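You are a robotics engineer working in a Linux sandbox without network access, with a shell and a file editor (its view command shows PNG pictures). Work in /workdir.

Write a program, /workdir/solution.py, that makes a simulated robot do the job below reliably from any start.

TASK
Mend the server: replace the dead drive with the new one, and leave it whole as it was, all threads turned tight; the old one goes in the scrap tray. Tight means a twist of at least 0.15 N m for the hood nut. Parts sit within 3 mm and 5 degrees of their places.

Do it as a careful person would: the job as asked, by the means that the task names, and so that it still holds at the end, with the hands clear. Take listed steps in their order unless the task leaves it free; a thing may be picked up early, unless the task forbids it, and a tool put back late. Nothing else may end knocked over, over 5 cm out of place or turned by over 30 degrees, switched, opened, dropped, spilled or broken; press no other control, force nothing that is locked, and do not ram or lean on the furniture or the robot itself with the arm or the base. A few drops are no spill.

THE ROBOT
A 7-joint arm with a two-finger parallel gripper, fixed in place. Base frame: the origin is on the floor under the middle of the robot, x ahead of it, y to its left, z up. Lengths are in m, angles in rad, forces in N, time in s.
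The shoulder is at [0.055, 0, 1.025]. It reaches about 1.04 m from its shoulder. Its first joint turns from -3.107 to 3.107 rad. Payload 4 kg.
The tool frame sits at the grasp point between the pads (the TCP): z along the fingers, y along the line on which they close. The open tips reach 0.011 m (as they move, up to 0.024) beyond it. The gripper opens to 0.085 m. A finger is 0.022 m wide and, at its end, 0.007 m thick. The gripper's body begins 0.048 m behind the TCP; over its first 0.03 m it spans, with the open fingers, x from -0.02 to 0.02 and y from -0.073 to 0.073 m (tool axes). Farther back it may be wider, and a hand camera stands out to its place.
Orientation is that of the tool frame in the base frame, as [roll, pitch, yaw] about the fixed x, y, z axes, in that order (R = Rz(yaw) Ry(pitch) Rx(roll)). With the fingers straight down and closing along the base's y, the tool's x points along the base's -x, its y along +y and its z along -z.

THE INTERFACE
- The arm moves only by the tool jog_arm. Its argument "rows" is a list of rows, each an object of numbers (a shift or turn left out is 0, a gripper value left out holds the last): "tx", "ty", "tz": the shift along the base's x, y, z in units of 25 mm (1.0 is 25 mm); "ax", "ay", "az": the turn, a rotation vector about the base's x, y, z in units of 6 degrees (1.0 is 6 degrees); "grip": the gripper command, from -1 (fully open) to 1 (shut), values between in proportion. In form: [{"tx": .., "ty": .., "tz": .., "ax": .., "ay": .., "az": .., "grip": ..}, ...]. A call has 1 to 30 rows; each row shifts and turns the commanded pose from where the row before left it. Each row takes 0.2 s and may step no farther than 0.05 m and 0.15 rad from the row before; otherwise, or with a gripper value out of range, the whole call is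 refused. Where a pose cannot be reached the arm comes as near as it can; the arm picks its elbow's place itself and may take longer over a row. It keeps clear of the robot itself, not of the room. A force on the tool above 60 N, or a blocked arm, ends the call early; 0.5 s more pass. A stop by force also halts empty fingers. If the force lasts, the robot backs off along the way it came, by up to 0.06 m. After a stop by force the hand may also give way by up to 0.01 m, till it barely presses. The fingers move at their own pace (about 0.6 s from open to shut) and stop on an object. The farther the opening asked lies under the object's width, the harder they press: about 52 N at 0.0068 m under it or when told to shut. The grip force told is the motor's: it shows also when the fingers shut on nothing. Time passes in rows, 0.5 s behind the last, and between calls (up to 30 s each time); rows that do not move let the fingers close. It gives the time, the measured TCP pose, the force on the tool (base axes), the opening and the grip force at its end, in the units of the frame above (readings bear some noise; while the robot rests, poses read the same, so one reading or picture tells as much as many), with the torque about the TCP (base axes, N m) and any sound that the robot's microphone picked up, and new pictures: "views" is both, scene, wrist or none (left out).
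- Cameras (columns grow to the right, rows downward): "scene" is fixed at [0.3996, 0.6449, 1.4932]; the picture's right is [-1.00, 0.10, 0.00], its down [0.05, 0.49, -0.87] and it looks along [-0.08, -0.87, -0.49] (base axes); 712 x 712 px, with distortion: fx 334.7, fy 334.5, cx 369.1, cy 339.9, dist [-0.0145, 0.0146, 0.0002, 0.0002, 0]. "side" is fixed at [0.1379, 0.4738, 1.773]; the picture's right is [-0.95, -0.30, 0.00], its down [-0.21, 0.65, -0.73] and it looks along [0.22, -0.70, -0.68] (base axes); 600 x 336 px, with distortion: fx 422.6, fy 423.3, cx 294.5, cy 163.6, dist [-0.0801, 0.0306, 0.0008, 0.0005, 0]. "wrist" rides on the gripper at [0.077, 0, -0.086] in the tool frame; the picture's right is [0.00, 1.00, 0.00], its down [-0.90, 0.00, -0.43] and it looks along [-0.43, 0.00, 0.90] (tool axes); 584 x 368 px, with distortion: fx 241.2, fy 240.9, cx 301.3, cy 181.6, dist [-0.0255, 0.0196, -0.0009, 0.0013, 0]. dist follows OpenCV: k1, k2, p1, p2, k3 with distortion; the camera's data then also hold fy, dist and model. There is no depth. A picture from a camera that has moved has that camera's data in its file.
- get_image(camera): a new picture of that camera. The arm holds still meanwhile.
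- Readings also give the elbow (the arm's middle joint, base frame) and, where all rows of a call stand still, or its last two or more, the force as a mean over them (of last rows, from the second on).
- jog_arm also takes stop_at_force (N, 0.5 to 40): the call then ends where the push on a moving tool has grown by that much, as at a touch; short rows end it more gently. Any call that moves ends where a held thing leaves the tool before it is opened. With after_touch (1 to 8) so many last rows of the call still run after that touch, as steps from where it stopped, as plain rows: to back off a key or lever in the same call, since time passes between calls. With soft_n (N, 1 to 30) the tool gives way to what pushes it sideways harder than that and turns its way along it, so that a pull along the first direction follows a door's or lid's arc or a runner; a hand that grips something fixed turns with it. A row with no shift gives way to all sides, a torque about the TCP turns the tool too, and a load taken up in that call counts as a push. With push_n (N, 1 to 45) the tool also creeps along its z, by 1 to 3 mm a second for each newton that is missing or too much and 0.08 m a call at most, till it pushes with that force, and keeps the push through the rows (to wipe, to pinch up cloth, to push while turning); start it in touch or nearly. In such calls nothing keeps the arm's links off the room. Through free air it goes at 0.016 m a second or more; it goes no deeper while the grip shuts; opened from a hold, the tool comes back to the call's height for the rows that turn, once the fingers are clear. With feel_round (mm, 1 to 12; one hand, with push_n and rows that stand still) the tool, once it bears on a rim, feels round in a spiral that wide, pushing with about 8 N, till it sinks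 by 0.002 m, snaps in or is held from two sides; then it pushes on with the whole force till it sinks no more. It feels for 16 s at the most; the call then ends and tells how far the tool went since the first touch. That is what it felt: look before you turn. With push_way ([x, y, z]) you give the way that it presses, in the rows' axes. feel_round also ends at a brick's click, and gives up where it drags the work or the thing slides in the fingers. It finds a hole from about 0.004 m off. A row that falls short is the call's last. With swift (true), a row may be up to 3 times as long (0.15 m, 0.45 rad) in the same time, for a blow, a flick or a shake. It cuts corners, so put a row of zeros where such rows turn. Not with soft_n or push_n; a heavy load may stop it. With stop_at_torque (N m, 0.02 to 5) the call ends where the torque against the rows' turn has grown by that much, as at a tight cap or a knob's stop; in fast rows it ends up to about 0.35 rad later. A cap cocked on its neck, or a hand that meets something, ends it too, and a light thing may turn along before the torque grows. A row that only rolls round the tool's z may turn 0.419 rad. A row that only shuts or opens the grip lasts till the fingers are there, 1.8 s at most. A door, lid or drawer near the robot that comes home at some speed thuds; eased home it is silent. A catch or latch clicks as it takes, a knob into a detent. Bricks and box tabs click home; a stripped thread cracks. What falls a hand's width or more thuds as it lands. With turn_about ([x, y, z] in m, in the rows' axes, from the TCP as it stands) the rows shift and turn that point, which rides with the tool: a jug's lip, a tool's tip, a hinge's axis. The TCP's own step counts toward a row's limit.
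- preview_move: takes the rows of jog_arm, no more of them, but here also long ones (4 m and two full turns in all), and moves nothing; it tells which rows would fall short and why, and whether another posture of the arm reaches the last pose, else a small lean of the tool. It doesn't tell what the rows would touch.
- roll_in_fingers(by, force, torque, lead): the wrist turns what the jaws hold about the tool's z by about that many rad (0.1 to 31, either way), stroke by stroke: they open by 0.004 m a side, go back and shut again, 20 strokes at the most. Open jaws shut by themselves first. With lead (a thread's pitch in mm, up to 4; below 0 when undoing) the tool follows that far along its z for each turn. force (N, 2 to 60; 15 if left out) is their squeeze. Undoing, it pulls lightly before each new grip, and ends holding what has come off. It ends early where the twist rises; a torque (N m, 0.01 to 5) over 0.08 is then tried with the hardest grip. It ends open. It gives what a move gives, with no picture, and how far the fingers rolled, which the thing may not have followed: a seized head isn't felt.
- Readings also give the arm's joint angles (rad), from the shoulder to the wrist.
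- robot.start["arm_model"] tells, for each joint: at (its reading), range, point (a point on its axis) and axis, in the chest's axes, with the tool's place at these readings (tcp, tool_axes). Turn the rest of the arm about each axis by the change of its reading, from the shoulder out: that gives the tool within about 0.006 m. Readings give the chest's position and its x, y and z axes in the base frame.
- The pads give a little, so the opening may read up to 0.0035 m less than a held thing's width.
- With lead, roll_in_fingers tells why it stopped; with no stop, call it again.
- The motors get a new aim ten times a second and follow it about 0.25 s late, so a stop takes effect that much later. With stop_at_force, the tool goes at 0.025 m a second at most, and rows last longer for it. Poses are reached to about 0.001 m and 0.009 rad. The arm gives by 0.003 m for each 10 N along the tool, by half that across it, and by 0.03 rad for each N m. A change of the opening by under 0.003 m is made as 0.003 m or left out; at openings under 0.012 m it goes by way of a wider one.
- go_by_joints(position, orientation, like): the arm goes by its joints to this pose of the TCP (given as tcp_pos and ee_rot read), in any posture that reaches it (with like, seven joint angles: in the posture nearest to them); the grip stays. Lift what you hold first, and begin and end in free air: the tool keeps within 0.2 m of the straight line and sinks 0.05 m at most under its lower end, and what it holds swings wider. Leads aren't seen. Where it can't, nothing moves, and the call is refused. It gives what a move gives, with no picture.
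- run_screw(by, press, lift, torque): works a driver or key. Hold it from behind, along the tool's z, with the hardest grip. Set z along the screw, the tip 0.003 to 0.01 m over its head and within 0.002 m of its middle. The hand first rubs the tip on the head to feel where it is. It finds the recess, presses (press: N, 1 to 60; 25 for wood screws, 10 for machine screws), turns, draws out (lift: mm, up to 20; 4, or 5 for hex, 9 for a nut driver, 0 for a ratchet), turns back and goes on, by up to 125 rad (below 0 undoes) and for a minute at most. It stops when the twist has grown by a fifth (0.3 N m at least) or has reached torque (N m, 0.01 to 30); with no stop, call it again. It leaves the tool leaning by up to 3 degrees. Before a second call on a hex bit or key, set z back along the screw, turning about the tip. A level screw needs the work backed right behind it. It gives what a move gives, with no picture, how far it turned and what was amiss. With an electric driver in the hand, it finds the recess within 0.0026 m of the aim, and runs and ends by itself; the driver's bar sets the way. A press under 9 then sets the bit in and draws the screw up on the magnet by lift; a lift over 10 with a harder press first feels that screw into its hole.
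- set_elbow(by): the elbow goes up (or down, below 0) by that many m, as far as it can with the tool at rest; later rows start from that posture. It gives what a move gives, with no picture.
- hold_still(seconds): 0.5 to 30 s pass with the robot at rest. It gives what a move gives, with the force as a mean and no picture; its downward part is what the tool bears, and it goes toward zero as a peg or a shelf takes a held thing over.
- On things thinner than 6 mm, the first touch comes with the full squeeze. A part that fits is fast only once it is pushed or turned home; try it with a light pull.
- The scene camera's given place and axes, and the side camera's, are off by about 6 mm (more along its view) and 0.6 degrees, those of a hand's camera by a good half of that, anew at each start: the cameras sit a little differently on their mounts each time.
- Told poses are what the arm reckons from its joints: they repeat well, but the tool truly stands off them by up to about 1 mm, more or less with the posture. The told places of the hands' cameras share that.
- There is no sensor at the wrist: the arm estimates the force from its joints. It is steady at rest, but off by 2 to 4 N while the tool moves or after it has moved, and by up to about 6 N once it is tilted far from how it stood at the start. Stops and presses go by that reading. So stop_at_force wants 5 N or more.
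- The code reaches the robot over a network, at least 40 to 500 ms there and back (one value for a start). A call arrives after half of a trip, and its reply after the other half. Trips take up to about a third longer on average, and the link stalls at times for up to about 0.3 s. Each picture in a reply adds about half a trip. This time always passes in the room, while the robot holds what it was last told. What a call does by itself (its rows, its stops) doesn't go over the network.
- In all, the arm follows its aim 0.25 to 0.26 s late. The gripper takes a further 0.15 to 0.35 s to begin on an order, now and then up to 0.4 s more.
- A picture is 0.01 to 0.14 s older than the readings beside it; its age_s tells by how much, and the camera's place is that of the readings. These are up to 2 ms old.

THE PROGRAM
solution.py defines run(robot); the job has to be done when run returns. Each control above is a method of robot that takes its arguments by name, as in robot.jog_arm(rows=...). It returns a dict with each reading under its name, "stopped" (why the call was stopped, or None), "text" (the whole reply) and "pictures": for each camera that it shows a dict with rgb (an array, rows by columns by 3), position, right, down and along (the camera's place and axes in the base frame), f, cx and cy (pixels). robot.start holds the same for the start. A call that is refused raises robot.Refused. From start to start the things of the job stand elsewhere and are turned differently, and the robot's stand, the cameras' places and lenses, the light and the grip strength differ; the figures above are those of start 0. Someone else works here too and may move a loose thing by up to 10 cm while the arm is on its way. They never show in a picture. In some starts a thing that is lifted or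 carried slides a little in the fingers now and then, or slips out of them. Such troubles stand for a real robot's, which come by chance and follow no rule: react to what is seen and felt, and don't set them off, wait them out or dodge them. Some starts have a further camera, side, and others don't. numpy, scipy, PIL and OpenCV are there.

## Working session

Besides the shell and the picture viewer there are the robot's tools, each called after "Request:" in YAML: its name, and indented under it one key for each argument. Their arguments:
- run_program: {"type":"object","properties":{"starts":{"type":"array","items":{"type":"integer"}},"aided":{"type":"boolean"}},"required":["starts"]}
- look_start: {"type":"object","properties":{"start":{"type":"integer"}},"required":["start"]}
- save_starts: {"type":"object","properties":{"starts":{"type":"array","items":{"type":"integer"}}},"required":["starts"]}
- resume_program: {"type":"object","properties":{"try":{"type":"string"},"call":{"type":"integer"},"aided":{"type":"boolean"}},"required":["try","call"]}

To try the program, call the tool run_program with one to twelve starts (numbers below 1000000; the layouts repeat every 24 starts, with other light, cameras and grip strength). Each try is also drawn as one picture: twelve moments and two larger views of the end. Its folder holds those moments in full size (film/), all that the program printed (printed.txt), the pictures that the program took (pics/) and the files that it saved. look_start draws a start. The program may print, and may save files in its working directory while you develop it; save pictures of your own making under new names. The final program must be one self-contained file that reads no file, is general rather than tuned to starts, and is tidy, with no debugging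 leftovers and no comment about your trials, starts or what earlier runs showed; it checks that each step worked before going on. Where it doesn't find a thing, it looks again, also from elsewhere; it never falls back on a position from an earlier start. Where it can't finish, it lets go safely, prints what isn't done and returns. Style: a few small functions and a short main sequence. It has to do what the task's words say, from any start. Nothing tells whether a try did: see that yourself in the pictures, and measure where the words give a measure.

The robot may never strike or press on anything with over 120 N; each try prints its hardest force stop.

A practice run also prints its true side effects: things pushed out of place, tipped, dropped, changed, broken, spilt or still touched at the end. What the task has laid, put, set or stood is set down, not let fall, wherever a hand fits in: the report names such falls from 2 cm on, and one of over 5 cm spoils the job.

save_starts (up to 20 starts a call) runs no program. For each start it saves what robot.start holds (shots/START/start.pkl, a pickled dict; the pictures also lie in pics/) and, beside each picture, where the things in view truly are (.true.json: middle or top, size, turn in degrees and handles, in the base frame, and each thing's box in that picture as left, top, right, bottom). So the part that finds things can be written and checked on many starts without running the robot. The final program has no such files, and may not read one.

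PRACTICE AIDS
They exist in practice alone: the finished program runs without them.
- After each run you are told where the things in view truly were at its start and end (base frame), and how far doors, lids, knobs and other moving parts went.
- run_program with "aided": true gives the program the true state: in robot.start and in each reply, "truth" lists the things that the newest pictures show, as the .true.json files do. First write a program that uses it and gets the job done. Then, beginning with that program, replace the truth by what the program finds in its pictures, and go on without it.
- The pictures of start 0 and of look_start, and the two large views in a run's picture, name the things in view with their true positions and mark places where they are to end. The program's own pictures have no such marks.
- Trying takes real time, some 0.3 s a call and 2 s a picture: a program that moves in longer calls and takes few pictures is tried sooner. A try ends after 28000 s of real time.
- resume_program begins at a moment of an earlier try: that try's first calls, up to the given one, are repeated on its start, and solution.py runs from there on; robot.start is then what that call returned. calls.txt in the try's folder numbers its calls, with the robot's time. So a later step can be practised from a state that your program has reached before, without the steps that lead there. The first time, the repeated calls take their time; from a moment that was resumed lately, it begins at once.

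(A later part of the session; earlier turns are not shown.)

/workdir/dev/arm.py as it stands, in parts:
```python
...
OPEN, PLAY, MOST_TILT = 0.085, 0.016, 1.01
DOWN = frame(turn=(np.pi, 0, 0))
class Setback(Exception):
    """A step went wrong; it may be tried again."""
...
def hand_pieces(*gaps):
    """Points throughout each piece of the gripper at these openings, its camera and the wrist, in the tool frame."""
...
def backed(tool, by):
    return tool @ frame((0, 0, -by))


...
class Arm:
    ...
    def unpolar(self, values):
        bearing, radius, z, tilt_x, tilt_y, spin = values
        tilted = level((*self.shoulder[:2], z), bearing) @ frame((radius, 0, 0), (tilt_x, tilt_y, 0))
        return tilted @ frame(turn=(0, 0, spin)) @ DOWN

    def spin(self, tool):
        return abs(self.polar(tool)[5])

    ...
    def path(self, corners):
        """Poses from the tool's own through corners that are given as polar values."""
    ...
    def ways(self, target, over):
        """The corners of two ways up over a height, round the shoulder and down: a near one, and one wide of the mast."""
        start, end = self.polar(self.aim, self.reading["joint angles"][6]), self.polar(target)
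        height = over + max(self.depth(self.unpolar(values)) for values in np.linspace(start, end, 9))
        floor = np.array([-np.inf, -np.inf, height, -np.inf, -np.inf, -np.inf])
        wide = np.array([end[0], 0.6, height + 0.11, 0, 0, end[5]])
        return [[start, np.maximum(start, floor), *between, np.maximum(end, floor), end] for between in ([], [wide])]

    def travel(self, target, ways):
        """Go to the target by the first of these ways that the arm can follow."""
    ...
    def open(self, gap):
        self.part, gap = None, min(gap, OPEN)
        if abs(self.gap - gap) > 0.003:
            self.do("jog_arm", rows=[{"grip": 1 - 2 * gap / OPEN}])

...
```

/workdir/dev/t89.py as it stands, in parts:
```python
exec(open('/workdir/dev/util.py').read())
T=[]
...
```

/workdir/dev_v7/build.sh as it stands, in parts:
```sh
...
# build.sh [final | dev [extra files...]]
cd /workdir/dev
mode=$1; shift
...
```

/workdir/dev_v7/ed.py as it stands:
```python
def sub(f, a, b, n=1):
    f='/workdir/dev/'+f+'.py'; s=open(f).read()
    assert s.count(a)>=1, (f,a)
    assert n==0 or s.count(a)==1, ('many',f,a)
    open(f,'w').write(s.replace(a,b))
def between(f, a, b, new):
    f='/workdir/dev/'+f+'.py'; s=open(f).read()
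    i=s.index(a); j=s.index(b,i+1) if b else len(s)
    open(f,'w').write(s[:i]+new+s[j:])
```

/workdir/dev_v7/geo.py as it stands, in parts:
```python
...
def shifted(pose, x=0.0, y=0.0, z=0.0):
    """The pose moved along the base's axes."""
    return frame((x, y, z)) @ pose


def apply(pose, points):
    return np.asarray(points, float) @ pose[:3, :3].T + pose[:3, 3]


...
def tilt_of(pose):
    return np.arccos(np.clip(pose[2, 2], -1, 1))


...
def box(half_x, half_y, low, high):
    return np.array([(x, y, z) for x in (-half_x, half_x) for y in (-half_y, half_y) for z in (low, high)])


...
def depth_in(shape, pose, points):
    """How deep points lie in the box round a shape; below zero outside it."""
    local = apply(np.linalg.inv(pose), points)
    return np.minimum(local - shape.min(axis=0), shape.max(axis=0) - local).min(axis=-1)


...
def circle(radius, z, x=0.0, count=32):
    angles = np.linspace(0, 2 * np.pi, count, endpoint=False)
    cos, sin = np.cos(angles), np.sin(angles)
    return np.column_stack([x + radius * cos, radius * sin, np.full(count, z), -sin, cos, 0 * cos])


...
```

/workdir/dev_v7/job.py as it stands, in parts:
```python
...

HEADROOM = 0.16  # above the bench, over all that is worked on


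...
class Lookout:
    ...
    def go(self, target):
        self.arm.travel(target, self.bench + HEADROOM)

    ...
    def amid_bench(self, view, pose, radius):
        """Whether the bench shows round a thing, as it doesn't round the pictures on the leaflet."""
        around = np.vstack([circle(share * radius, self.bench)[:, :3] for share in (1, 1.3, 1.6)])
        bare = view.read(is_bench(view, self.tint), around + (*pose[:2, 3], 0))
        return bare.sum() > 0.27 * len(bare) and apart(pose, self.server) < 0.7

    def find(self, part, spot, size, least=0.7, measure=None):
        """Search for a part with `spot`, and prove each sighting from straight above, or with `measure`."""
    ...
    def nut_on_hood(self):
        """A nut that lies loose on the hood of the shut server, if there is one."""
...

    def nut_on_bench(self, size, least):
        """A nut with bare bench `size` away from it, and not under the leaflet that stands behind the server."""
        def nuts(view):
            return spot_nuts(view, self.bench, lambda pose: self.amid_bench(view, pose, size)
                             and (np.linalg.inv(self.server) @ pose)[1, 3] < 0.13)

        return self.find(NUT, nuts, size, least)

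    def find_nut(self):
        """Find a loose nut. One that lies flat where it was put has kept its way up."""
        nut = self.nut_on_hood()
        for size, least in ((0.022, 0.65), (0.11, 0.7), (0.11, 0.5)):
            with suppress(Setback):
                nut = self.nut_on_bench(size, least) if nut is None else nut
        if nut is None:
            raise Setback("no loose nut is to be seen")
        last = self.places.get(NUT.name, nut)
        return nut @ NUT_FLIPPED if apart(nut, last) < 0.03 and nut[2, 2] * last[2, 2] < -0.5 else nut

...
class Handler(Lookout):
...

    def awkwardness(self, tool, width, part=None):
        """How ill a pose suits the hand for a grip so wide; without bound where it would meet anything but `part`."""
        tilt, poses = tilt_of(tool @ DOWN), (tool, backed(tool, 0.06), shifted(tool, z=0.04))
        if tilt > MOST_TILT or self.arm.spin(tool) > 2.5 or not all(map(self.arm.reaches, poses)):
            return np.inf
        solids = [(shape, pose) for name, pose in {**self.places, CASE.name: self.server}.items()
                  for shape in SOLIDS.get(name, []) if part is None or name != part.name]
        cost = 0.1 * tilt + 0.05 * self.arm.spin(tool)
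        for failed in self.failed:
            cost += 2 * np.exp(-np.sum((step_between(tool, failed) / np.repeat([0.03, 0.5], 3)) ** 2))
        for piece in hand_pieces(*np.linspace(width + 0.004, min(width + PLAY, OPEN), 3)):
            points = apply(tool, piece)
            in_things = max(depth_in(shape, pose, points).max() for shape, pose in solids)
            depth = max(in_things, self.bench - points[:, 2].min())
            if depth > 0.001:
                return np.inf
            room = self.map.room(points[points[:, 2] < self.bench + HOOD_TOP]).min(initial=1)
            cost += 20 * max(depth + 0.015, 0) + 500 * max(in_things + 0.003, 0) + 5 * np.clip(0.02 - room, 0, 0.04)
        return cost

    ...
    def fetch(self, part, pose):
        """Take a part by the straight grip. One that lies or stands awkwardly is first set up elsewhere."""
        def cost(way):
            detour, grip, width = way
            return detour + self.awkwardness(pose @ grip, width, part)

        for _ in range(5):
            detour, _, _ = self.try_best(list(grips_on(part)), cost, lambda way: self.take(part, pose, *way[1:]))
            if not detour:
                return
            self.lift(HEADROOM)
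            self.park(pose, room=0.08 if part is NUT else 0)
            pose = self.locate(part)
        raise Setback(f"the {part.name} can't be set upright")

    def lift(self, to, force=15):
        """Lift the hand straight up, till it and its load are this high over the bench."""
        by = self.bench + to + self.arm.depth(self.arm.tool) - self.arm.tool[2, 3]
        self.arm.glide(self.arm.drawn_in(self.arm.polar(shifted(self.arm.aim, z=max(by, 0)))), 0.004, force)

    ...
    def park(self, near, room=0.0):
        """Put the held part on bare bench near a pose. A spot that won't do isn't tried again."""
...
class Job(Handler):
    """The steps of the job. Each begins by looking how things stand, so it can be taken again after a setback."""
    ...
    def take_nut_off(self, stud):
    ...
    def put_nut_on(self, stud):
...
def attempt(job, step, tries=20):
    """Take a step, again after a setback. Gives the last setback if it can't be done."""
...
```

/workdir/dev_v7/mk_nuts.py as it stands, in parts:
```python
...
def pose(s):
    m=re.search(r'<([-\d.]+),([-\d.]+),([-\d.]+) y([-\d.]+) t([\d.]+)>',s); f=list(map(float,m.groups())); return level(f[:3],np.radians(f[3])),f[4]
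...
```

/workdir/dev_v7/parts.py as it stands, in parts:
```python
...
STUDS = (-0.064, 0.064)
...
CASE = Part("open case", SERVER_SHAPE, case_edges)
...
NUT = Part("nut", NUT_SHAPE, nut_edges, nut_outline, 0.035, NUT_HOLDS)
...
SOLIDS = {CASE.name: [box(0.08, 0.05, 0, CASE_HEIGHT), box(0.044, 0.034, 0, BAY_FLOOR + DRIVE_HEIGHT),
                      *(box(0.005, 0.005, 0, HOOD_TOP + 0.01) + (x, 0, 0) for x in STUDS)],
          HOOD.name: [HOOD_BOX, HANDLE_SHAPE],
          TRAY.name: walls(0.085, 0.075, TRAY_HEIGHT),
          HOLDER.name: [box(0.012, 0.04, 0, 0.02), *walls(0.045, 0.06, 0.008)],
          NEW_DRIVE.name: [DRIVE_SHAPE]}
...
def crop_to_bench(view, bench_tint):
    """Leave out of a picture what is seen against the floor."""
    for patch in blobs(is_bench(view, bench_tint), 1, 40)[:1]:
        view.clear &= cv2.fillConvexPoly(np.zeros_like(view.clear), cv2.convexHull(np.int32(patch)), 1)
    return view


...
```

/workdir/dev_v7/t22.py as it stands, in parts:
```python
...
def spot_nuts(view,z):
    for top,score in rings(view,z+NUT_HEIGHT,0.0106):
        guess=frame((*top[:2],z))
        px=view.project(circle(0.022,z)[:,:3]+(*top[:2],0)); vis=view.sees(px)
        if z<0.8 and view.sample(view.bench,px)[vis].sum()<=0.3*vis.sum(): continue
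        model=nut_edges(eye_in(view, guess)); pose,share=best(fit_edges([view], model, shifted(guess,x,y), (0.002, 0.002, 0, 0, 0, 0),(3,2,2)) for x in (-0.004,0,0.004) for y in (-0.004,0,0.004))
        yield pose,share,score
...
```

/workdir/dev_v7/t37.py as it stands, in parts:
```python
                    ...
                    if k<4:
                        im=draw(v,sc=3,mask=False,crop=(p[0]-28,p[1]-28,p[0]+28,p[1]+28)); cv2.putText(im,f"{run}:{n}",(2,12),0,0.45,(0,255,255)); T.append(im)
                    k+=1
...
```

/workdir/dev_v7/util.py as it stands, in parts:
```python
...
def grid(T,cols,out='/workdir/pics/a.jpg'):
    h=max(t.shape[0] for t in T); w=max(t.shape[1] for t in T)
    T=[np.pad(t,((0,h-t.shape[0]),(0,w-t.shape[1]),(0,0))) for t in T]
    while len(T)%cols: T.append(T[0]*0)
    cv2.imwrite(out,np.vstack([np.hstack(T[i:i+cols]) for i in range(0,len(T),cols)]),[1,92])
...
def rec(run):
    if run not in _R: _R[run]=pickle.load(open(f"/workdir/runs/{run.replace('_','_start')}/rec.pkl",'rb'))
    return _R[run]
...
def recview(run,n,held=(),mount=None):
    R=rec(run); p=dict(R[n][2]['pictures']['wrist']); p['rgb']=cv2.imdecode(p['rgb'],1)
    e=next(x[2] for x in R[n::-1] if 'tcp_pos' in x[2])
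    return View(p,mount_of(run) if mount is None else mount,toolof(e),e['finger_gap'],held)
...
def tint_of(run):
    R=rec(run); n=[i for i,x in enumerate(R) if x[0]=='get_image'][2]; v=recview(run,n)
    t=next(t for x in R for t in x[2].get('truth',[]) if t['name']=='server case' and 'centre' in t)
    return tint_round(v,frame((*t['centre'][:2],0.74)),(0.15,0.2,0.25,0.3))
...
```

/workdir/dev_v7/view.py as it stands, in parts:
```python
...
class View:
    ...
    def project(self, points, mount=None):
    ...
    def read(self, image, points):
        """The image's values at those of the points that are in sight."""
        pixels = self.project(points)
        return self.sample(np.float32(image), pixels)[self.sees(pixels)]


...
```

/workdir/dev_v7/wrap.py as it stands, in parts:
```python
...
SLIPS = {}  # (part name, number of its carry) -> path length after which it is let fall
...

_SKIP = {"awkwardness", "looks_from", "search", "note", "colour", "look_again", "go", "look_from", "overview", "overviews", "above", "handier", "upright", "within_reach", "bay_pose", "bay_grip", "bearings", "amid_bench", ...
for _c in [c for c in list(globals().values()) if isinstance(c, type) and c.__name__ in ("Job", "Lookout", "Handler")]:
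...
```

```bash
cd /workdir; python3 - <<'E'
import sys; sys.path.insert(0,'/workdir/dev')
from ed import *
sub('arm','"""The corners of two ways up over a height, round the shoulder and down: a near one, and one wide of the mast."""','"""The corners of two ways up over a height, round the shoulder and down: direct, and wide of the mast."""')
sub('job','''HEADROOM = 0.16  # above the bench, over all that is worked on
''','''HEADROOM, LOW_ROOM = 0.16, 0.03  # above the bench: over all that is worked on, and over bare bench
LEAFLET_ZONE = box(0.33, 0.25, -1, HEADROOM) + (0, 0.35, 0)  # behind the server, where the leaflet leans
''')
sub('job','self.arm.travel(target, self.bench + HEADROOM)','self.arm.travel(target, self.arm.ways(target, self.bench + HEADROOM))')
between('job','    def nut_on_bench(self, size, least):','        if nut is None:\n            raise Setback("no loose','''    def nut_on_bench(self, size, least, behind):
        """A nut with bare bench `size` away from it, and no farther than `behind` in the leaflet's zone."""
        def nuts(view):
            return spot_nuts(crop_to_bench(view, self.tint), self.bench, lambda pose: self.amid_bench(view, pose, size)
                             and depth_in(LEAFLET_ZONE, self.server, pose[:3, 3]) < behind)

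        return self.find(NUT, nuts, size, least)

    def find_nut(self):
        """Find a loose nut. One that lies flat where it was put has kept its way up."""
        nut = self.nut_on_hood()
        for terms in ((0.022, 0.65, 0.12), (0.11, 0.7, 0.03), (0.11, 0.5, 0.03)):
            with suppress(Setback):
                nut = self.nut_on_bench(*terms) if nut is None else nut
''')
between('job','    def awkwardness(self, tool, width, part=None):','        cost = 0.1 * tilt','''    def depth_in_things(self, points, part):
        """How deep points reach into any known thing but `part`; below zero if they keep clear."""
        places = {**self.places, CASE.name: self.server}
        return max(depth_in(shape, pose, points).max() for name, pose in places.items()
                   for shape in SOLIDS.get(name, []) if part is None or name != part.name)

    def is_free(self, a, b):
        """Whether the hand and its load keep clear of all things between two corners of a way."""
        arm = self.arm
        body = np.vstack(hand_pieces(arm.gap) + [apply(arm.load, arm.part.shape)])
        points = np.vstack([apply(arm.unpolar(values), body) for values in np.linspace(a, b, 30)])
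        return max(self.depth_in_things(points, arm.part), depth_in(LEAFLET_ZONE, self.server, points).max()) < -0.01

    def go(self, target):
        """A nut that falls far rolls far, so it is carried low where there is room, or else turned before it rises."""
        ways = self.arm.ways(target, self.bench + HEADROOM)
        if self.arm.part is NUT:
            start, lifted, over, end = self.arm.ways(target, self.bench + LOW_ROOM)[0]
            turned, risen = (np.concatenate([corner[:3], end[3:]]) for corner in (lifted, ways[0][1]))
            if self.is_free(lifted, over):
                ways.insert(0, [start, lifted, over, end])
            elif self.is_free(lifted, turned):
                ways.insert(0, [start, lifted, turned, risen, *ways[0][2:]])
        self.arm.travel(target, ways)

    def awkwardness(self, tool, width, part=None):
        """How ill a pose suits the hand for a grip so wide; without bound where it would meet anything but `part`."""
        tilt, poses = tilt_of(tool @ DOWN), (tool, backed(tool, 0.06), shifted(tool, z=0.04))
        if tilt > MOST_TILT or self.arm.spin(tool) > 2.5 or not all(map(self.arm.reaches, poses)):
            return np.inf
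''')
sub('job','in_things = max(depth_in(shape, pose, points).max() for shape, pose in solids)','in_things = self.depth_in_things(points, part)')
sub('job','''            self.lift(HEADROOM)
            self.park(pose, room''','''            self.lift(LOW_ROOM if part is NUT else HEADROOM)
            self.park(pose, room''')
sub('wrap','_SKIP = {"awkwardness",','_SKIP = {"awkwardness", "depth_in_things",')
E
cat dev/build.sh; cat dev/x_nut4.py; cat dev/x_inj.py; dev/build.sh final; python3 dev/lint.py
```

```text
#!/bin/bash
# build.sh [final | dev [extra files...]]
cd /workdir/dev
mode=$1; shift
cat head.py geo.py view.py parts.py arm.py job.py > /workdir/solution.py
if [ "$mode" != final ]; then cat wrap.py "$@" >> /workdir/solution.py; fi
python3 -m py_compile /workdir/solution.py && wc -l /workdir/solution.py


def MAIN(robot):
    job = Job(robot)
    for step in (job.survey, job.feel_bench, job.calibrate, job.find_supplies, job.bring_server_near,
                 lambda: job.take_nut_off(STUDS[0]), lambda: job.take_nut_off(STUDS[1]),
                 lambda: job.put_nut_on(STUDS[0]), lambda: job.put_nut_on(STUDS[1])):
        if attempt(job, step, 4):
            return print("failure")
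    print("done")


def MAIN(robot):
    rng = np.random.default_rng(int(abs(robot.start["tcp_pos"][0]) * 1e4) + SEED)
    SLIPS[("nut", int(rng.integers(1, 5)))] = rng.uniform(0.04, 0.25)
    if rng.random() < 0.5:
        SLIPS[("dead drive", 1)] = rng.uniform(0.04, 0.33)
    else:
        SLIPS[("new drive", 1)] = rng.uniform(0.04, 0.33)
    if rng.random() < 0.4:
        SLIPS[("hood", int(rng.integers(1, 3)))] = rng.uniform(0.06, 0.25)
    _run(robot)


SEED = 1
1714 /workdir/solution.py
undefined set()
unused set()
attr? set()
long [] 1715
```

```bash
cd /workdir; cat > dev/x_nut5.py <<'E'


def MAIN(robot):
    rng = np.random.default_rng(int(abs(robot.start["tcp_pos"][0]) * 1e4) + 3)
    SLIPS[("nut", 1)], SLIPS[("nut", 2)] = rng.uniform(0.07, 0.2, 2)
    job = Job(robot)
    for step in (job.survey, job.feel_bench, job.calibrate, job.find_supplies, job.bring_server_near,
                 lambda: job.take_nut_off(STUDS[0]), lambda: job.take_nut_off(STUDS[1]),
                 lambda: job.put_nut_on(STUDS[0]), lambda: job.put_nut_on(STUDS[1])):
        if attempt(job, step, 5):
            return print("failure")
    print("done")
E
dev/build.sh dev x_nut5.py
```

```text
1925 /workdir/solution.py
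```

Request:
run_program:
  starts: [86,87,89,90,91,96,98,102,104,105]
  aided: true

```text
start 86: the program ran to its end; ended at 2308 s after 1131 calls; force stops 0; side effects: none; picture: runs/047_start86/film.png
truly, at the start (base frame, m): server case middle [0.421, 0.535, 0.811], turned 0.0 degrees; server hood middle [0.421, 0.535, 0.856], turned 0.0 degrees; new drive middle [0.631, 0.556, 0.801], turned 0.0 degrees; hood nut middle [0.357, 0.535, 0.878], turned 0.0 degrees; hood nut middle [0.485, 0.535, 0.878], turned 0.0 degrees; scrap tray top [0.181, 0.564, 0.744], turned 0.0 degrees; scrap tray middle [0.181, 0.564, 0.757], turned 0.0 degrees
truly, at the end (base frame, m): server case middle [0.421, 0.509, 0.811], turned 0.0 degrees; server hood middle [0.42, 0.509, 0.856], turned 0.0 degrees; new drive middle [0.631, 0.556, 0.801], turned 0.0 degrees; hood nut middle [0.357, 0.509, 0.878], turned -94.0 degrees; hood nut middle [0.577, 0.509, 0.751], turned -103.0 degrees; scrap tray top [0.181, 0.564, 0.744], turned 0.0 degrees; spare drive tray middle [0.631, 0.556, 0.752], turned 0.0 degrees; server leaflet middle [0.465, 0.864, 0.873], turned 12.0 degrees; scrap tray middle [0.181, 0.564, 0.757], turned 0.0 degrees
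INJECT ('nut', 1) at 0.191
#148 try_best: the nut slipped out of the fingers
INJECT ('nut', 2) at 0.115
#213 try_best: the nut slipped out of the fingers
#277 line_up: the arm can't get to a place
#291 try_best: the nut slipped out of the fingers
#437 find: the nut is not to be seen
#504 find: the nut is not to be seen
#510 try_best: the hand has no way there
#597 find: the nut is not to be seen
#660 find: the nut is not to be seen
#666 try_best: the hand has no way there
#746 find: the nut is not to be seen
#812 find: the nut is not to be seen
#818 try_best: the hand has no way there
#895 find: the nut is not to be seen
#965 find: the nut is not to be seen
#971 try_best: the hand has no way there
#1048 find: the nut is not to be seen
#1122 find: the nut is not to be seen
#1128 try_best: the hand has no way there
failure

start 87: the program ran to its end; ended at 1636 s after 518 calls; force stops 0; side effects: none; picture: runs/047_start87/film.png
truly, at the start (base frame, m): server case middle [0.405, -0.576, 0.811], turned -139.0 degrees; server hood middle [0.405, -0.576, 0.856], turned -139.0 degrees; new drive middle [0.177, -0.672, 0.801], turned -135.0 degrees; hood nut middle [0.453, -0.534, 0.878], turned -139.0 degrees; hood nut middle [0.356, -0.618, 0.878], turned -139.0 degrees; scrap tray top [0.502, -0.361, 0.744], turned -135.0 degrees; spare drive tray middle [0.177, -0.672, 0.752], turned -135.0 degrees
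truly, at the end (base frame, m): server case middle [0.374, -0.547, 0.811], turned -139.0 degrees; server hood middle [0.374, -0.546, 0.856], turned -139.0 degrees; new drive middle [0.177, -0.672, 0.801], turned -135.0 degrees; hood nut middle [0.326, -0.589, 0.878], turned -14.0 degrees; hood nut middle [0.422, -0.505, 0.878], turned 117.0 degrees; scrap tray top [0.502, -0.361, 0.744], turned -135.0 degrees; spare drive tray middle [0.177, -0.672, 0.752], turned -135.0 degrees; server leaflet middle [0.545, -0.685, 0.873], turned -136.0 degrees; scrap tray middle [0.502, -0.361, 0.757], turned -135.0 degrees
#111 bring_server_near: the server is still out of reach
INJECT ('nut', 1) at 0.191
#186 try_best: the nut slipped out of the fingers
INJECT ('nut', 2) at 0.156
#253 try_best: the nut slipped out of the fingers
#325 line_up: the nut slipped out of the fingers
done

start 89: the program ran to its end; ended at 2333 s after 1304 calls; force stops 0; side effects: none; picture: runs/047_start89/film.png
truly, at the start (base frame, m): server case middle [0.214, -0.568, 0.811], turned 153.0 degrees; server hood middle [0.214, -0.568, 0.856], turned 153.0 degrees; new drive middle [0.0, -0.5, 0.801], turned 180.0 degrees; hood nut middle [0.271, -0.596, 0.878], turned 153.0 degrees; hood nut middle [0.157, -0.539, 0.878], turned 153.0 degrees; scrap tray top [0.45, -0.51, 0.744], turned 180.0 degrees
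truly, at the end (base frame, m): server case middle [0.214, -0.568, 0.811], turned 153.0 degrees; server hood middle [0.214, -0.568, 0.856], turned 153.0 degrees; new drive middle [0.0, -0.5, 0.802], turned -180.0 degrees; hood nut middle [0.271, -0.596, 0.878], turned 14.0 degrees; hood nut middle [0.129, -0.11, 0.052], turned 85.0 degrees; scrap tray top [0.45, -0.51, 0.744], turned 180.0 degrees; spare drive tray middle [0.0, -0.5, 0.752], turned -180.0 degrees; scrap tray middle [0.45, -0.51, 0.757], turned 180.0 degrees
INJECT ('nut', 1) at 0.096
#117 try_best: the nut slipped out of the fingers
INJECT ('nut', 2) at 0.173
#185 try_best: the nut slipped out of the fingers
#332 find: the nut is not to be seen
#401 find: the nut is not to be seen
#476 find: the nut is not to be seen
#476 find_nut: no loose nut is to be seen
#535 find: the nut is not to be seen
#602 find: the nut is not to be seen
#680 find: the nut is not to be seen
#680 find_nut: no loose nut is to be seen
#739 find: the nut is not to be seen
#808 find: the nut is not to be seen
#883 find: the nut is not to be seen
#883 find_nut: no loose nut is to be seen
#954 find: the nut is not to be seen
#1032 find: the nut is not to be seen
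#1098 find: the nut is not to be seen
#1098 find_nut: no loose nut is to be seen
#1157 find: the nut is not to be seen
#1229 find: the nut is not to be seen
#1301 find: the nut is not to be seen
#1301 find_nut: no loose nut is to be seen
failure

start 90: the program ran to its end; ended at 1260 s after 341 calls; force stops 0; side effects: none; picture: runs/047_start90/film.png
truly, at the start (base frame, m): server case middle [0.201, -0.573, 0.811], turned 162.0 degrees; server hood middle [0.201, -0.573, 0.856], turned 162.0 degrees; new drive middle [0.0, -0.5, 0.801], turned 180.0 degrees; hood nut middle [0.262, -0.593, 0.878], turned 162.0 degrees; hood nut middle [0.14, -0.554, 0.878], turned 162.0 degrees; scrap tray top [0.45, -0.51, 0.744], turned 180.0 degrees; spare drive tray middle [0.0, -0.5, 0.752], turned 180.0 degrees
truly, at the end (base frame, m): server case middle [0.201, -0.573, 0.811], turned 162.0 degrees; server hood middle [0.2, -0.573, 0.856], turned 161.0 degrees; new drive middle [0.0, -0.5, 0.801], turned 180.0 degrees; hood nut middle [0.141, -0.553, 0.878], turned 63.0 degrees; hood nut middle [0.262, -0.593, 0.878], turned 138.0 degrees; scrap tray top [0.45, -0.51, 0.744], turned 180.0 degrees; spare drive tray middle [0.0, -0.5, 0.752], turned 180.0 degrees; server leaflet middle [0.231, -0.804, 0.873], turned 173.0 degrees; scrap tray middle [0.45, -0.51, 0.757], turned 180.0 degrees
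INJECT ('nut', 1) at 0.199
#116 try_best: the nut slipped out of the fingers
INJECT ('nut', 2) at 0.158
#183 try_best: the nut slipped out of the fingers
done

start 91: the program ran to its end; ended at 1283 s after 343 calls; force stops 0; side effects: none; picture: runs/047_start91/film.png
truly, at the start (base frame, m): server case middle [0.233, -0.558, 0.811], turned -178.0 degrees; server hood middle [0.233, -0.558, 0.856], turned -178.0 degrees; new drive middle [0.0, -0.5, 0.801], turned 180.0 degrees; hood nut middle [0.297, -0.555, 0.878], turned -178.0 degrees; hood nut middle [0.169, -0.56, 0.878], turned -178.0 degrees; scrap tray top [0.45, -0.51, 0.744], turned 180.0 degrees
truly, at the end (base frame, m): server case middle [0.233, -0.558, 0.811], turned -178.0 degrees; server hood middle [0.233, -0.558, 0.856], turned -178.0 degrees; new drive middle [0.0, -0.5, 0.801], turned 180.0 degrees; hood nut middle [0.297, -0.555, 0.878], turned 6.0 degrees; hood nut middle [0.169, -0.56, 0.878], turned -20.0 degrees; scrap tray top [0.45, -0.51, 0.744], turned 180.0 degrees; server leaflet middle [0.138, -0.784, 0.873], turned 180.0 degrees; spare drive tray middle [0.0, -0.5, 0.752], turned 180.0 degrees; scrap tray middle [0.45, -0.51, 0.757], turned 180.0 degrees
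INJECT ('nut', 1) at 0.165
#118 try_best: the nut slipped out of the fingers
INJECT ('nut', 2) at 0.137
#182 try_best: the nut slipped out of the fingers
done

start 96: the program ran to its end; ended at 1345 s after 370 calls; force stops 0; side effects: none; picture: runs/047_start96/film.png
truly, at the start (base frame, m): server case middle [0.441, -0.472, 0.811], turned -144.0 degrees; server hood middle [0.441, -0.472, 0.856], turned -144.0 degrees; new drive middle [0.247, -0.601, 0.801], turned -135.0 degrees; hood nut middle [0.493, -0.435, 0.878], turned -144.0 degrees; hood nut middle [0.389, -0.51, 0.878], turned -144.0 degrees; scrap tray top [0.573, -0.29, 0.744], turned -135.0 degrees; scrap tray middle [0.573, -0.29, 0.757], turned -135.0 degrees
truly, at the end (base frame, m): server case middle [0.441, -0.472, 0.811], turned -144.0 degrees; server hood middle [0.441, -0.472, 0.856], turned -145.0 degrees; new drive middle [0.247, -0.601, 0.801], turned -135.0 degrees; hood nut middle [0.389, -0.51, 0.878], turned 44.0 degrees; hood nut middle [0.493, -0.435, 0.878], turned -122.0 degrees; scrap tray top [0.573, -0.29, 0.744], turned -135.0 degrees; spare drive tray middle [0.247, -0.601, 0.752], turned -135.0 degrees; server leaflet middle [0.556, -0.704, 0.873], turned -120.0 degrees; scrap tray middle [0.573, -0.29, 0.757], turned -135.0 degrees
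INJECT ('nut', 1) at 0.092
#117 try_best: the nut slipped out of the fingers
INJECT ('nut', 2) at 0.108
#183 try_best: the nut slipped out of the fingers
done

start 98: the program ran to its end; ended at 1056 s after 469 calls; force stops 0; side effects: none; picture: runs/047_start98/film.png
truly, at the start (base frame, m): server case middle [0.459, -0.485, 0.811], turned -136.0 degrees; server hood middle [0.459, -0.485, 0.856], turned -136.0 degrees; new drive middle [0.247, -0.601, 0.801], turned -135.0 degrees; hood nut middle [0.505, -0.44, 0.878], turned -136.0 degrees; hood nut middle [0.414, -0.53, 0.878], turned -136.0 degrees; scrap tray top [0.573, -0.29, 0.744], turned -135.0 degrees; scrap tray middle [0.573, -0.29, 0.757], turned -135.0 degrees
truly, at the end (base frame, m): server case middle [0.459, -0.485, 0.811], turned -136.0 degrees; server hood middle [0.459, -0.485, 0.856], turned -136.0 degrees; new drive middle [0.247, -0.601, 0.801], turned -135.0 degrees; hood nut middle [0.306, -0.385, 0.746], turned -140.0 degrees; hood nut middle [0.319, -0.595, 0.751], turned -81.0 degrees; scrap tray top [0.573, -0.29, 0.744], turned -135.0 degrees; scrap tray middle [0.573, -0.29, 0.757], turned -135.0 degrees; spare drive tray middle [0.247, -0.601, 0.752], turned -135.0 degrees; server leaflet middle [0.541, -0.686, 0.873], turned -137.0 degrees
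INJECT ('nut', 1) at 0.161
#117 try_best: the nut slipped out of the fingers
INJECT ('nut', 2) at 0.167
#183 try_best: the nut slipped out of the fingers
#246 line_up: the nut lies upside down
#283 line_up: the arm can't get to a place
#292 take: the fingers missed the nut
#326 try_best: the hand has no way there
#361 line_up: the arm can't get to a place
#393 line_up: the arm can't get to a place
#395 line_up: the arm can't get to a place
#397 line_up: the arm can't get to a place
#407 take: the fingers missed the nut
#445 line_up: the arm can't get to a place
#465 nut_on_hood: the arm can't get to a place
failure

start 102: the program ran to its end; ended at 1438 s after 565 calls; force stops 0; side effects: none; picture: runs/047_start102/film.png
truly, at the start (base frame, m): server case middle [0.328, -0.495, 0.811], turned -135.0 degrees; server hood middle [0.328, -0.495, 0.856], turned -135.0 degrees; new drive middle [0.194, -0.658, 0.801], turned -135.0 degrees; hood nut middle [0.373, -0.45, 0.878], turned -135.0 degrees; hood nut middle [0.283, -0.541, 0.878], turned -135.0 degrees; scrap tray top [0.518, -0.345, 0.744], turned -135.0 degrees; scrap tray middle [0.518, -0.345, 0.757], turned -135.0 degrees
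truly, at the end (base frame, m): server case middle [0.328, -0.495, 0.811], turned -135.0 degrees; server hood middle [0.328, -0.495, 0.856], turned -135.0 degrees; new drive middle [0.194, -0.658, 0.801], turned -135.0 degrees; hood nut middle [0.373, -0.45, 0.878], turned 31.0 degrees; hood nut middle [0.22, -0.575, 0.746], turned 146.0 degrees; scrap tray top [0.518, -0.345, 0.744], turned -135.0 degrees; spare drive tray middle [0.194, -0.658, 0.752], turned -135.0 degrees; server leaflet middle [0.564, -0.682, 0.873], turned -150.0 degrees; scrap tray middle [0.518, -0.345, 0.757], turned -135.0 degrees
INJECT ('nut', 1) at 0.073
#118 try_best: the nut slipped out of the fingers
INJECT ('nut', 2) at 0.099
#183 try_best: the nut slipped out of the fingers
#312 line_up: the nut lies upside down
#448 line_up: the nut slipped out of the fingers
#484 line_up: the arm can't get to a place
#486 line_up: the arm can't get to a place
#486 try_best: the hand has no way there
#522 line_up: the arm can't get to a place
#524 line_up: the arm can't get to a place
#524 try_best: the hand has no way there
#560 line_up: the arm can't get to a place
#562 line_up: the arm can't get to a place
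#562 try_best: the hand has no way there
failure

start 104: the program ran to its end; ended at 2030 s after 1156 calls; force stops 0; side effects: array thumb nut1 on the floor; picture: runs/047_start104/film.png
truly, at the start (base frame, m): server case middle [0.246, -0.562, 0.811], turned 164.0 degrees; server hood middle [0.246, -0.562, 0.856], turned 164.0 degrees; new drive middle [0.0, -0.5, 0.801], turned 180.0 degrees; hood nut middle [0.307, -0.579, 0.878], turned 164.0 degrees; hood nut middle [0.184, -0.545, 0.878], turned 164.0 degrees; scrap tray top [0.45, -0.51, 0.744], turned 180.0 degrees
truly, at the end (base frame, m): server case middle [0.246, -0.562, 0.811], turned 164.0 degrees; server hood middle [0.247, -0.561, 0.856], turned 164.0 degrees; new drive middle [0.0, -0.5, 0.801], turned 180.0 degrees; hood nut middle [0.307, -0.58, 0.878], turned 20.0 degrees; hood nut middle [0.122, 1.421, 0.011], turned -89.0 degrees; scrap tray top [0.45, -0.51, 0.744], turned -180.0 degrees; spare drive tray middle [0.0, -0.5, 0.752], turned 180.0 degrees; server leaflet middle [0.228, -0.808, 0.873], turned 177.0 degrees; scrap tray middle [0.45, -0.51, 0.757], turned -180.0 degrees
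INJECT ('nut', 1) at 0.188
#116 try_best: the nut slipped out of the fingers
INJECT ('nut', 2) at 0.102
#183 try_best: the nut slipped out of the fingers
#340 find: the nut is not to be seen
#400 find: the nut is not to be seen
#438 line_up: the nut is no longer where it was seen
#505 find: the nut is not to be seen
#571 find: the nut is not to be seen
#634 try_best: the hand has no way there
#693 find: the nut is not to be seen
#750 find: the nut is not to be seen
#759 try_best: the hand has no way there
#824 find: the nut is not to be seen
#884 find: the nut is not to be seen
#947 try_best: the hand has no way there
#1018 find: the nut is not to be seen
#1078 find: the nut is not to be seen
#1153 find: the nut is not to be seen
#1153 find_nut: no loose nut is to be seen
failure

start 105: the program ran to its end; ended at 1185 s after 443 calls; force stops 0; side effects: none; picture: runs/047_start105/film.png
truly, at the start (base frame, m): server case middle [0.273, -0.537, 0.811], turned -180.0 degrees; server hood middle [0.273, -0.537, 0.856], turned -180.0 degrees; new drive middle [0.05, -0.45, 0.801], turned 180.0 degrees; hood nut middle [0.337, -0.537, 0.878], turned -180.0 degrees; hood nut middle [0.209, -0.537, 0.878], turned -180.0 degrees; scrap tray top [0.5, -0.46, 0.744], turned 180.0 degrees; spare drive tray middle [0.05, -0.45, 0.752], turned 180.0 degrees
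truly, at the end (base frame, m): server case middle [0.273, -0.537, 0.811], turned -180.0 degrees; server hood middle [0.274, -0.536, 0.856], turned -180.0 degrees; new drive middle [0.05, -0.45, 0.801], turned 180.0 degrees; hood nut middle [0.395, -0.426, 0.751], turned 53.0 degrees; hood nut middle [0.337, -0.536, 0.878], turned -48.0 degrees; scrap tray top [0.5, -0.46, 0.744], turned 180.0 degrees; scrap tray middle [0.5, -0.46, 0.757], turned 180.0 degrees; server leaflet middle [0.308, -0.731, 0.873], turned 173.0 degrees; spare drive tray middle [0.05, -0.45, 0.752], turned 180.0 degrees
INJECT ('nut', 1) at 0.115
#119 try_best: the nut slipped out of the fingers
INJECT ('nut', 2) at 0.144
#184 try_best: the nut slipped out of the fingers
#309 try_best: the hand has no way there
#344 try_best: the hand has no way there
#376 try_best: the hand has no way there
#408 try_best: the hand has no way there
#440 try_best: the hand has no way there
failure
```

```bash
cd /workdir; ls runs | tail -10 | tr '\n' ' '; echo; for r in 86 98 102 105; do echo "== $r"; grep -n "can't get to a place" -B4 runs/047_start$r/log.txt | sed -E 's/^[0-9]+[-:] +//; s/ M\[[^]]*\]//' | cut -c1-260 | head -12; done
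```

```text
047_start102 047_start104 047_start105 047_start86 047_start87 047_start89 047_start90 047_start91 047_start96 047_start98 
== 86
#275 t857 jog_arm grip=0.12  p[0.2969, 0.3503, 0.9585] F[-0.3, 0.9, 0.3] gap 0.0372 gf 0.1 q7 -0.101 
> line_up nut <0.3218,0.3844,0.7513 y-148.9 t1.571> <-0.0133,-0.0000,0.0273 y180.0 t0.598> 0.0350
#276 preview_move x23  would fall short: row 19, 20 (row 19: joint 4, 6 at its end (1 is at the shoulder); short by 0.018 m and 0.0 rad; no clear posture reaches the last pose from here; it does with the tool turned by [0.1
#277 preview_move x30  would fall short: row 26, 27, 28, 29, 30 (row 26: joint 4, 6 at its end (1 is at the shoulder); short by 0.018 m and 0.0 rad; no clear posture reaches the last pose from here; it does with the tool tu
! line_up the arm can't get to a place
== 98
#281 t775 jog_arm grip=0.12  p[0.414, -0.2548, 0.9577] F[-2.1, -2.2, -0.6] gap 0.0372 gf 0.0 q7 0.08 
> line_up nut <0.4486,-0.2799,0.7530 y180.0 t0.000> <0.0141,0.0081,-0.0123 y-150.0 t0.898> 0.0350
#282 preview_move x15  would fall short: row 11, 12, 13, 14 (row 11: joint 4 at its end (1 is at the shoulder); short by 0.027 m and 0.0 rad; no clear posture reaches the last pose from here; it does with the tool turned by
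#283 preview_move x25  would fall short: row 18, 19, 21, 22, 23, 24 (row 18: joint 4 at its end (1 is at the shoulder); short by 0.004 m and 0.017 rad; no clear posture reaches the last pose from here; it does with the tool
! line_up the arm can't get to a place
--
#359 t867 jog_arm grip=0.12  p[0.4205, -0.26, 0.9596] F[-1.6, 0.6, -0.4] gap 0.0376 gf 0.2 q7 1.99 
> line_up nut <0.4560,-0.2859,0.7530 y180.0 t0.000> <0.0141,0.0081,-0.0123 y-150.0 t0.898> 0.0350
#360 preview_move x15  would fall short: row 11, 12, 13, 14 (row 11: joint 4 at its end (1 is at the shoulder); short by 0.027 m and 0.0 rad; no clear posture reaches the last pose from here; it does with the tool turned by
#361 preview_move x25  would fall short: row 19, 21, 22, 23, 24 (row 19: joint 4 at its end (1 is at the shoulder); short by 0.003 m and 0.017 rad; no clear posture reaches the last pose from here; it does with the tool tur
! line_up the arm can't get to a place
--
== 102
#482 t1356 jog_arm grip=0.12  p[0.2082, -0.5344, 0.9579] F[-2.0, 0.8, -2.9] gap 0.0372 gf 0.1 q7 -2.213 
> line_up nut <0.2196,-0.5756,0.7400 y0.0 t0.000> <-0.0000,-0.0000,0.0253 y180.0 t0.000> 0.0350
#483 preview_move x30  would fall short: row 12, 13, 14, 15, 16, 17, 18, 19, 20, 21, 22 (row 12: joint 7 at its end (1 is at the shoulder); short by 0.002 m and 0.07 rad; another posture of the arm reaches the last pose)
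#484 preview_move x30  would fall short: row 11, 12, 13, 14, 15, 16, 17, 18, 19, 20, 21, 22, 23, 24, 25, 26, 27, 28, 29, 30 (row 11: joint 7 at its end (1 is at the shoulder); short by 0.006 m and 0.105 rad; another posture
! line_up the arm can't get to a place
> take nut <0.2196,-0.5756,0.7400 y0.0 t0.000> <-0.0042,-0.0042,0.0253 y-135.0 t0.000> 0.0214
> line_up nut <0.2196,-0.5756,0.7400 y0.0 t0.000> <-0.0042,-0.0042,0.0253 y-135.0 t0.000> 0.0350
#485 preview_move x21  would fall short: row 11, 12, 13, 14 (row 11: joint 7 at its end (1 is at the shoulder); short by 0.005 m and 0.087 rad; another posture of the arm reaches the last pose)
#486 preview_move x25  would fall short: row 10, 11, 12, 13, 14, 15 (row 10: joint 6, 7 at its end (1 is at the shoulder); short by 0.005 m and 0.052 rad; another posture of the arm reaches the last pose)
! line_up the arm can't get to a place
--
#520 t1396 jog_arm grip=0.12  p[0.2077, -0.5343, 0.9575] F[-0.5, -0.7, -4.2] gap 0.0377 gf 0.2 q7 -2.231 
== 105
```

```bash
cd /workdir; cat > dev/t90.py <<'E'
exec(open('/workdir/dev/util.py').read())
T=[]
for run,P,n0 in (('047_86',(0.577,0.509,0.751),440),('047_98',(0.319,-0.595,0.751),410),('047_102',(0.22,-0.575,0.746),490),('047_105',(0.395,-0.426,0.751),310)):
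    R=rec(run); P=np.array(P); c=[]
    for n in range(n0,min(n0+90,len(R))):
        if R[n][0]!='get_image': continue
        v=recview(run,n); c.append((np.linalg.norm(v.told[:2,3]-P[:2]),n))
    n=min(c)[1]; v=recview(run,n); im=v.rgb[:,:,::-1].astype(np.uint8).copy(); cv2.circle(im,tuple(v.project(P[None])[0].astype(int)),16,(255,0,255),1)
    cv2.putText(im,f'{run}:{n}',(4,14),0,0.45,(0,255,255)); T.append(im)
grid(T,2)
E
rm -f pics/a.jpg; python3 dev/t90.py
```

```text
(no output)
```

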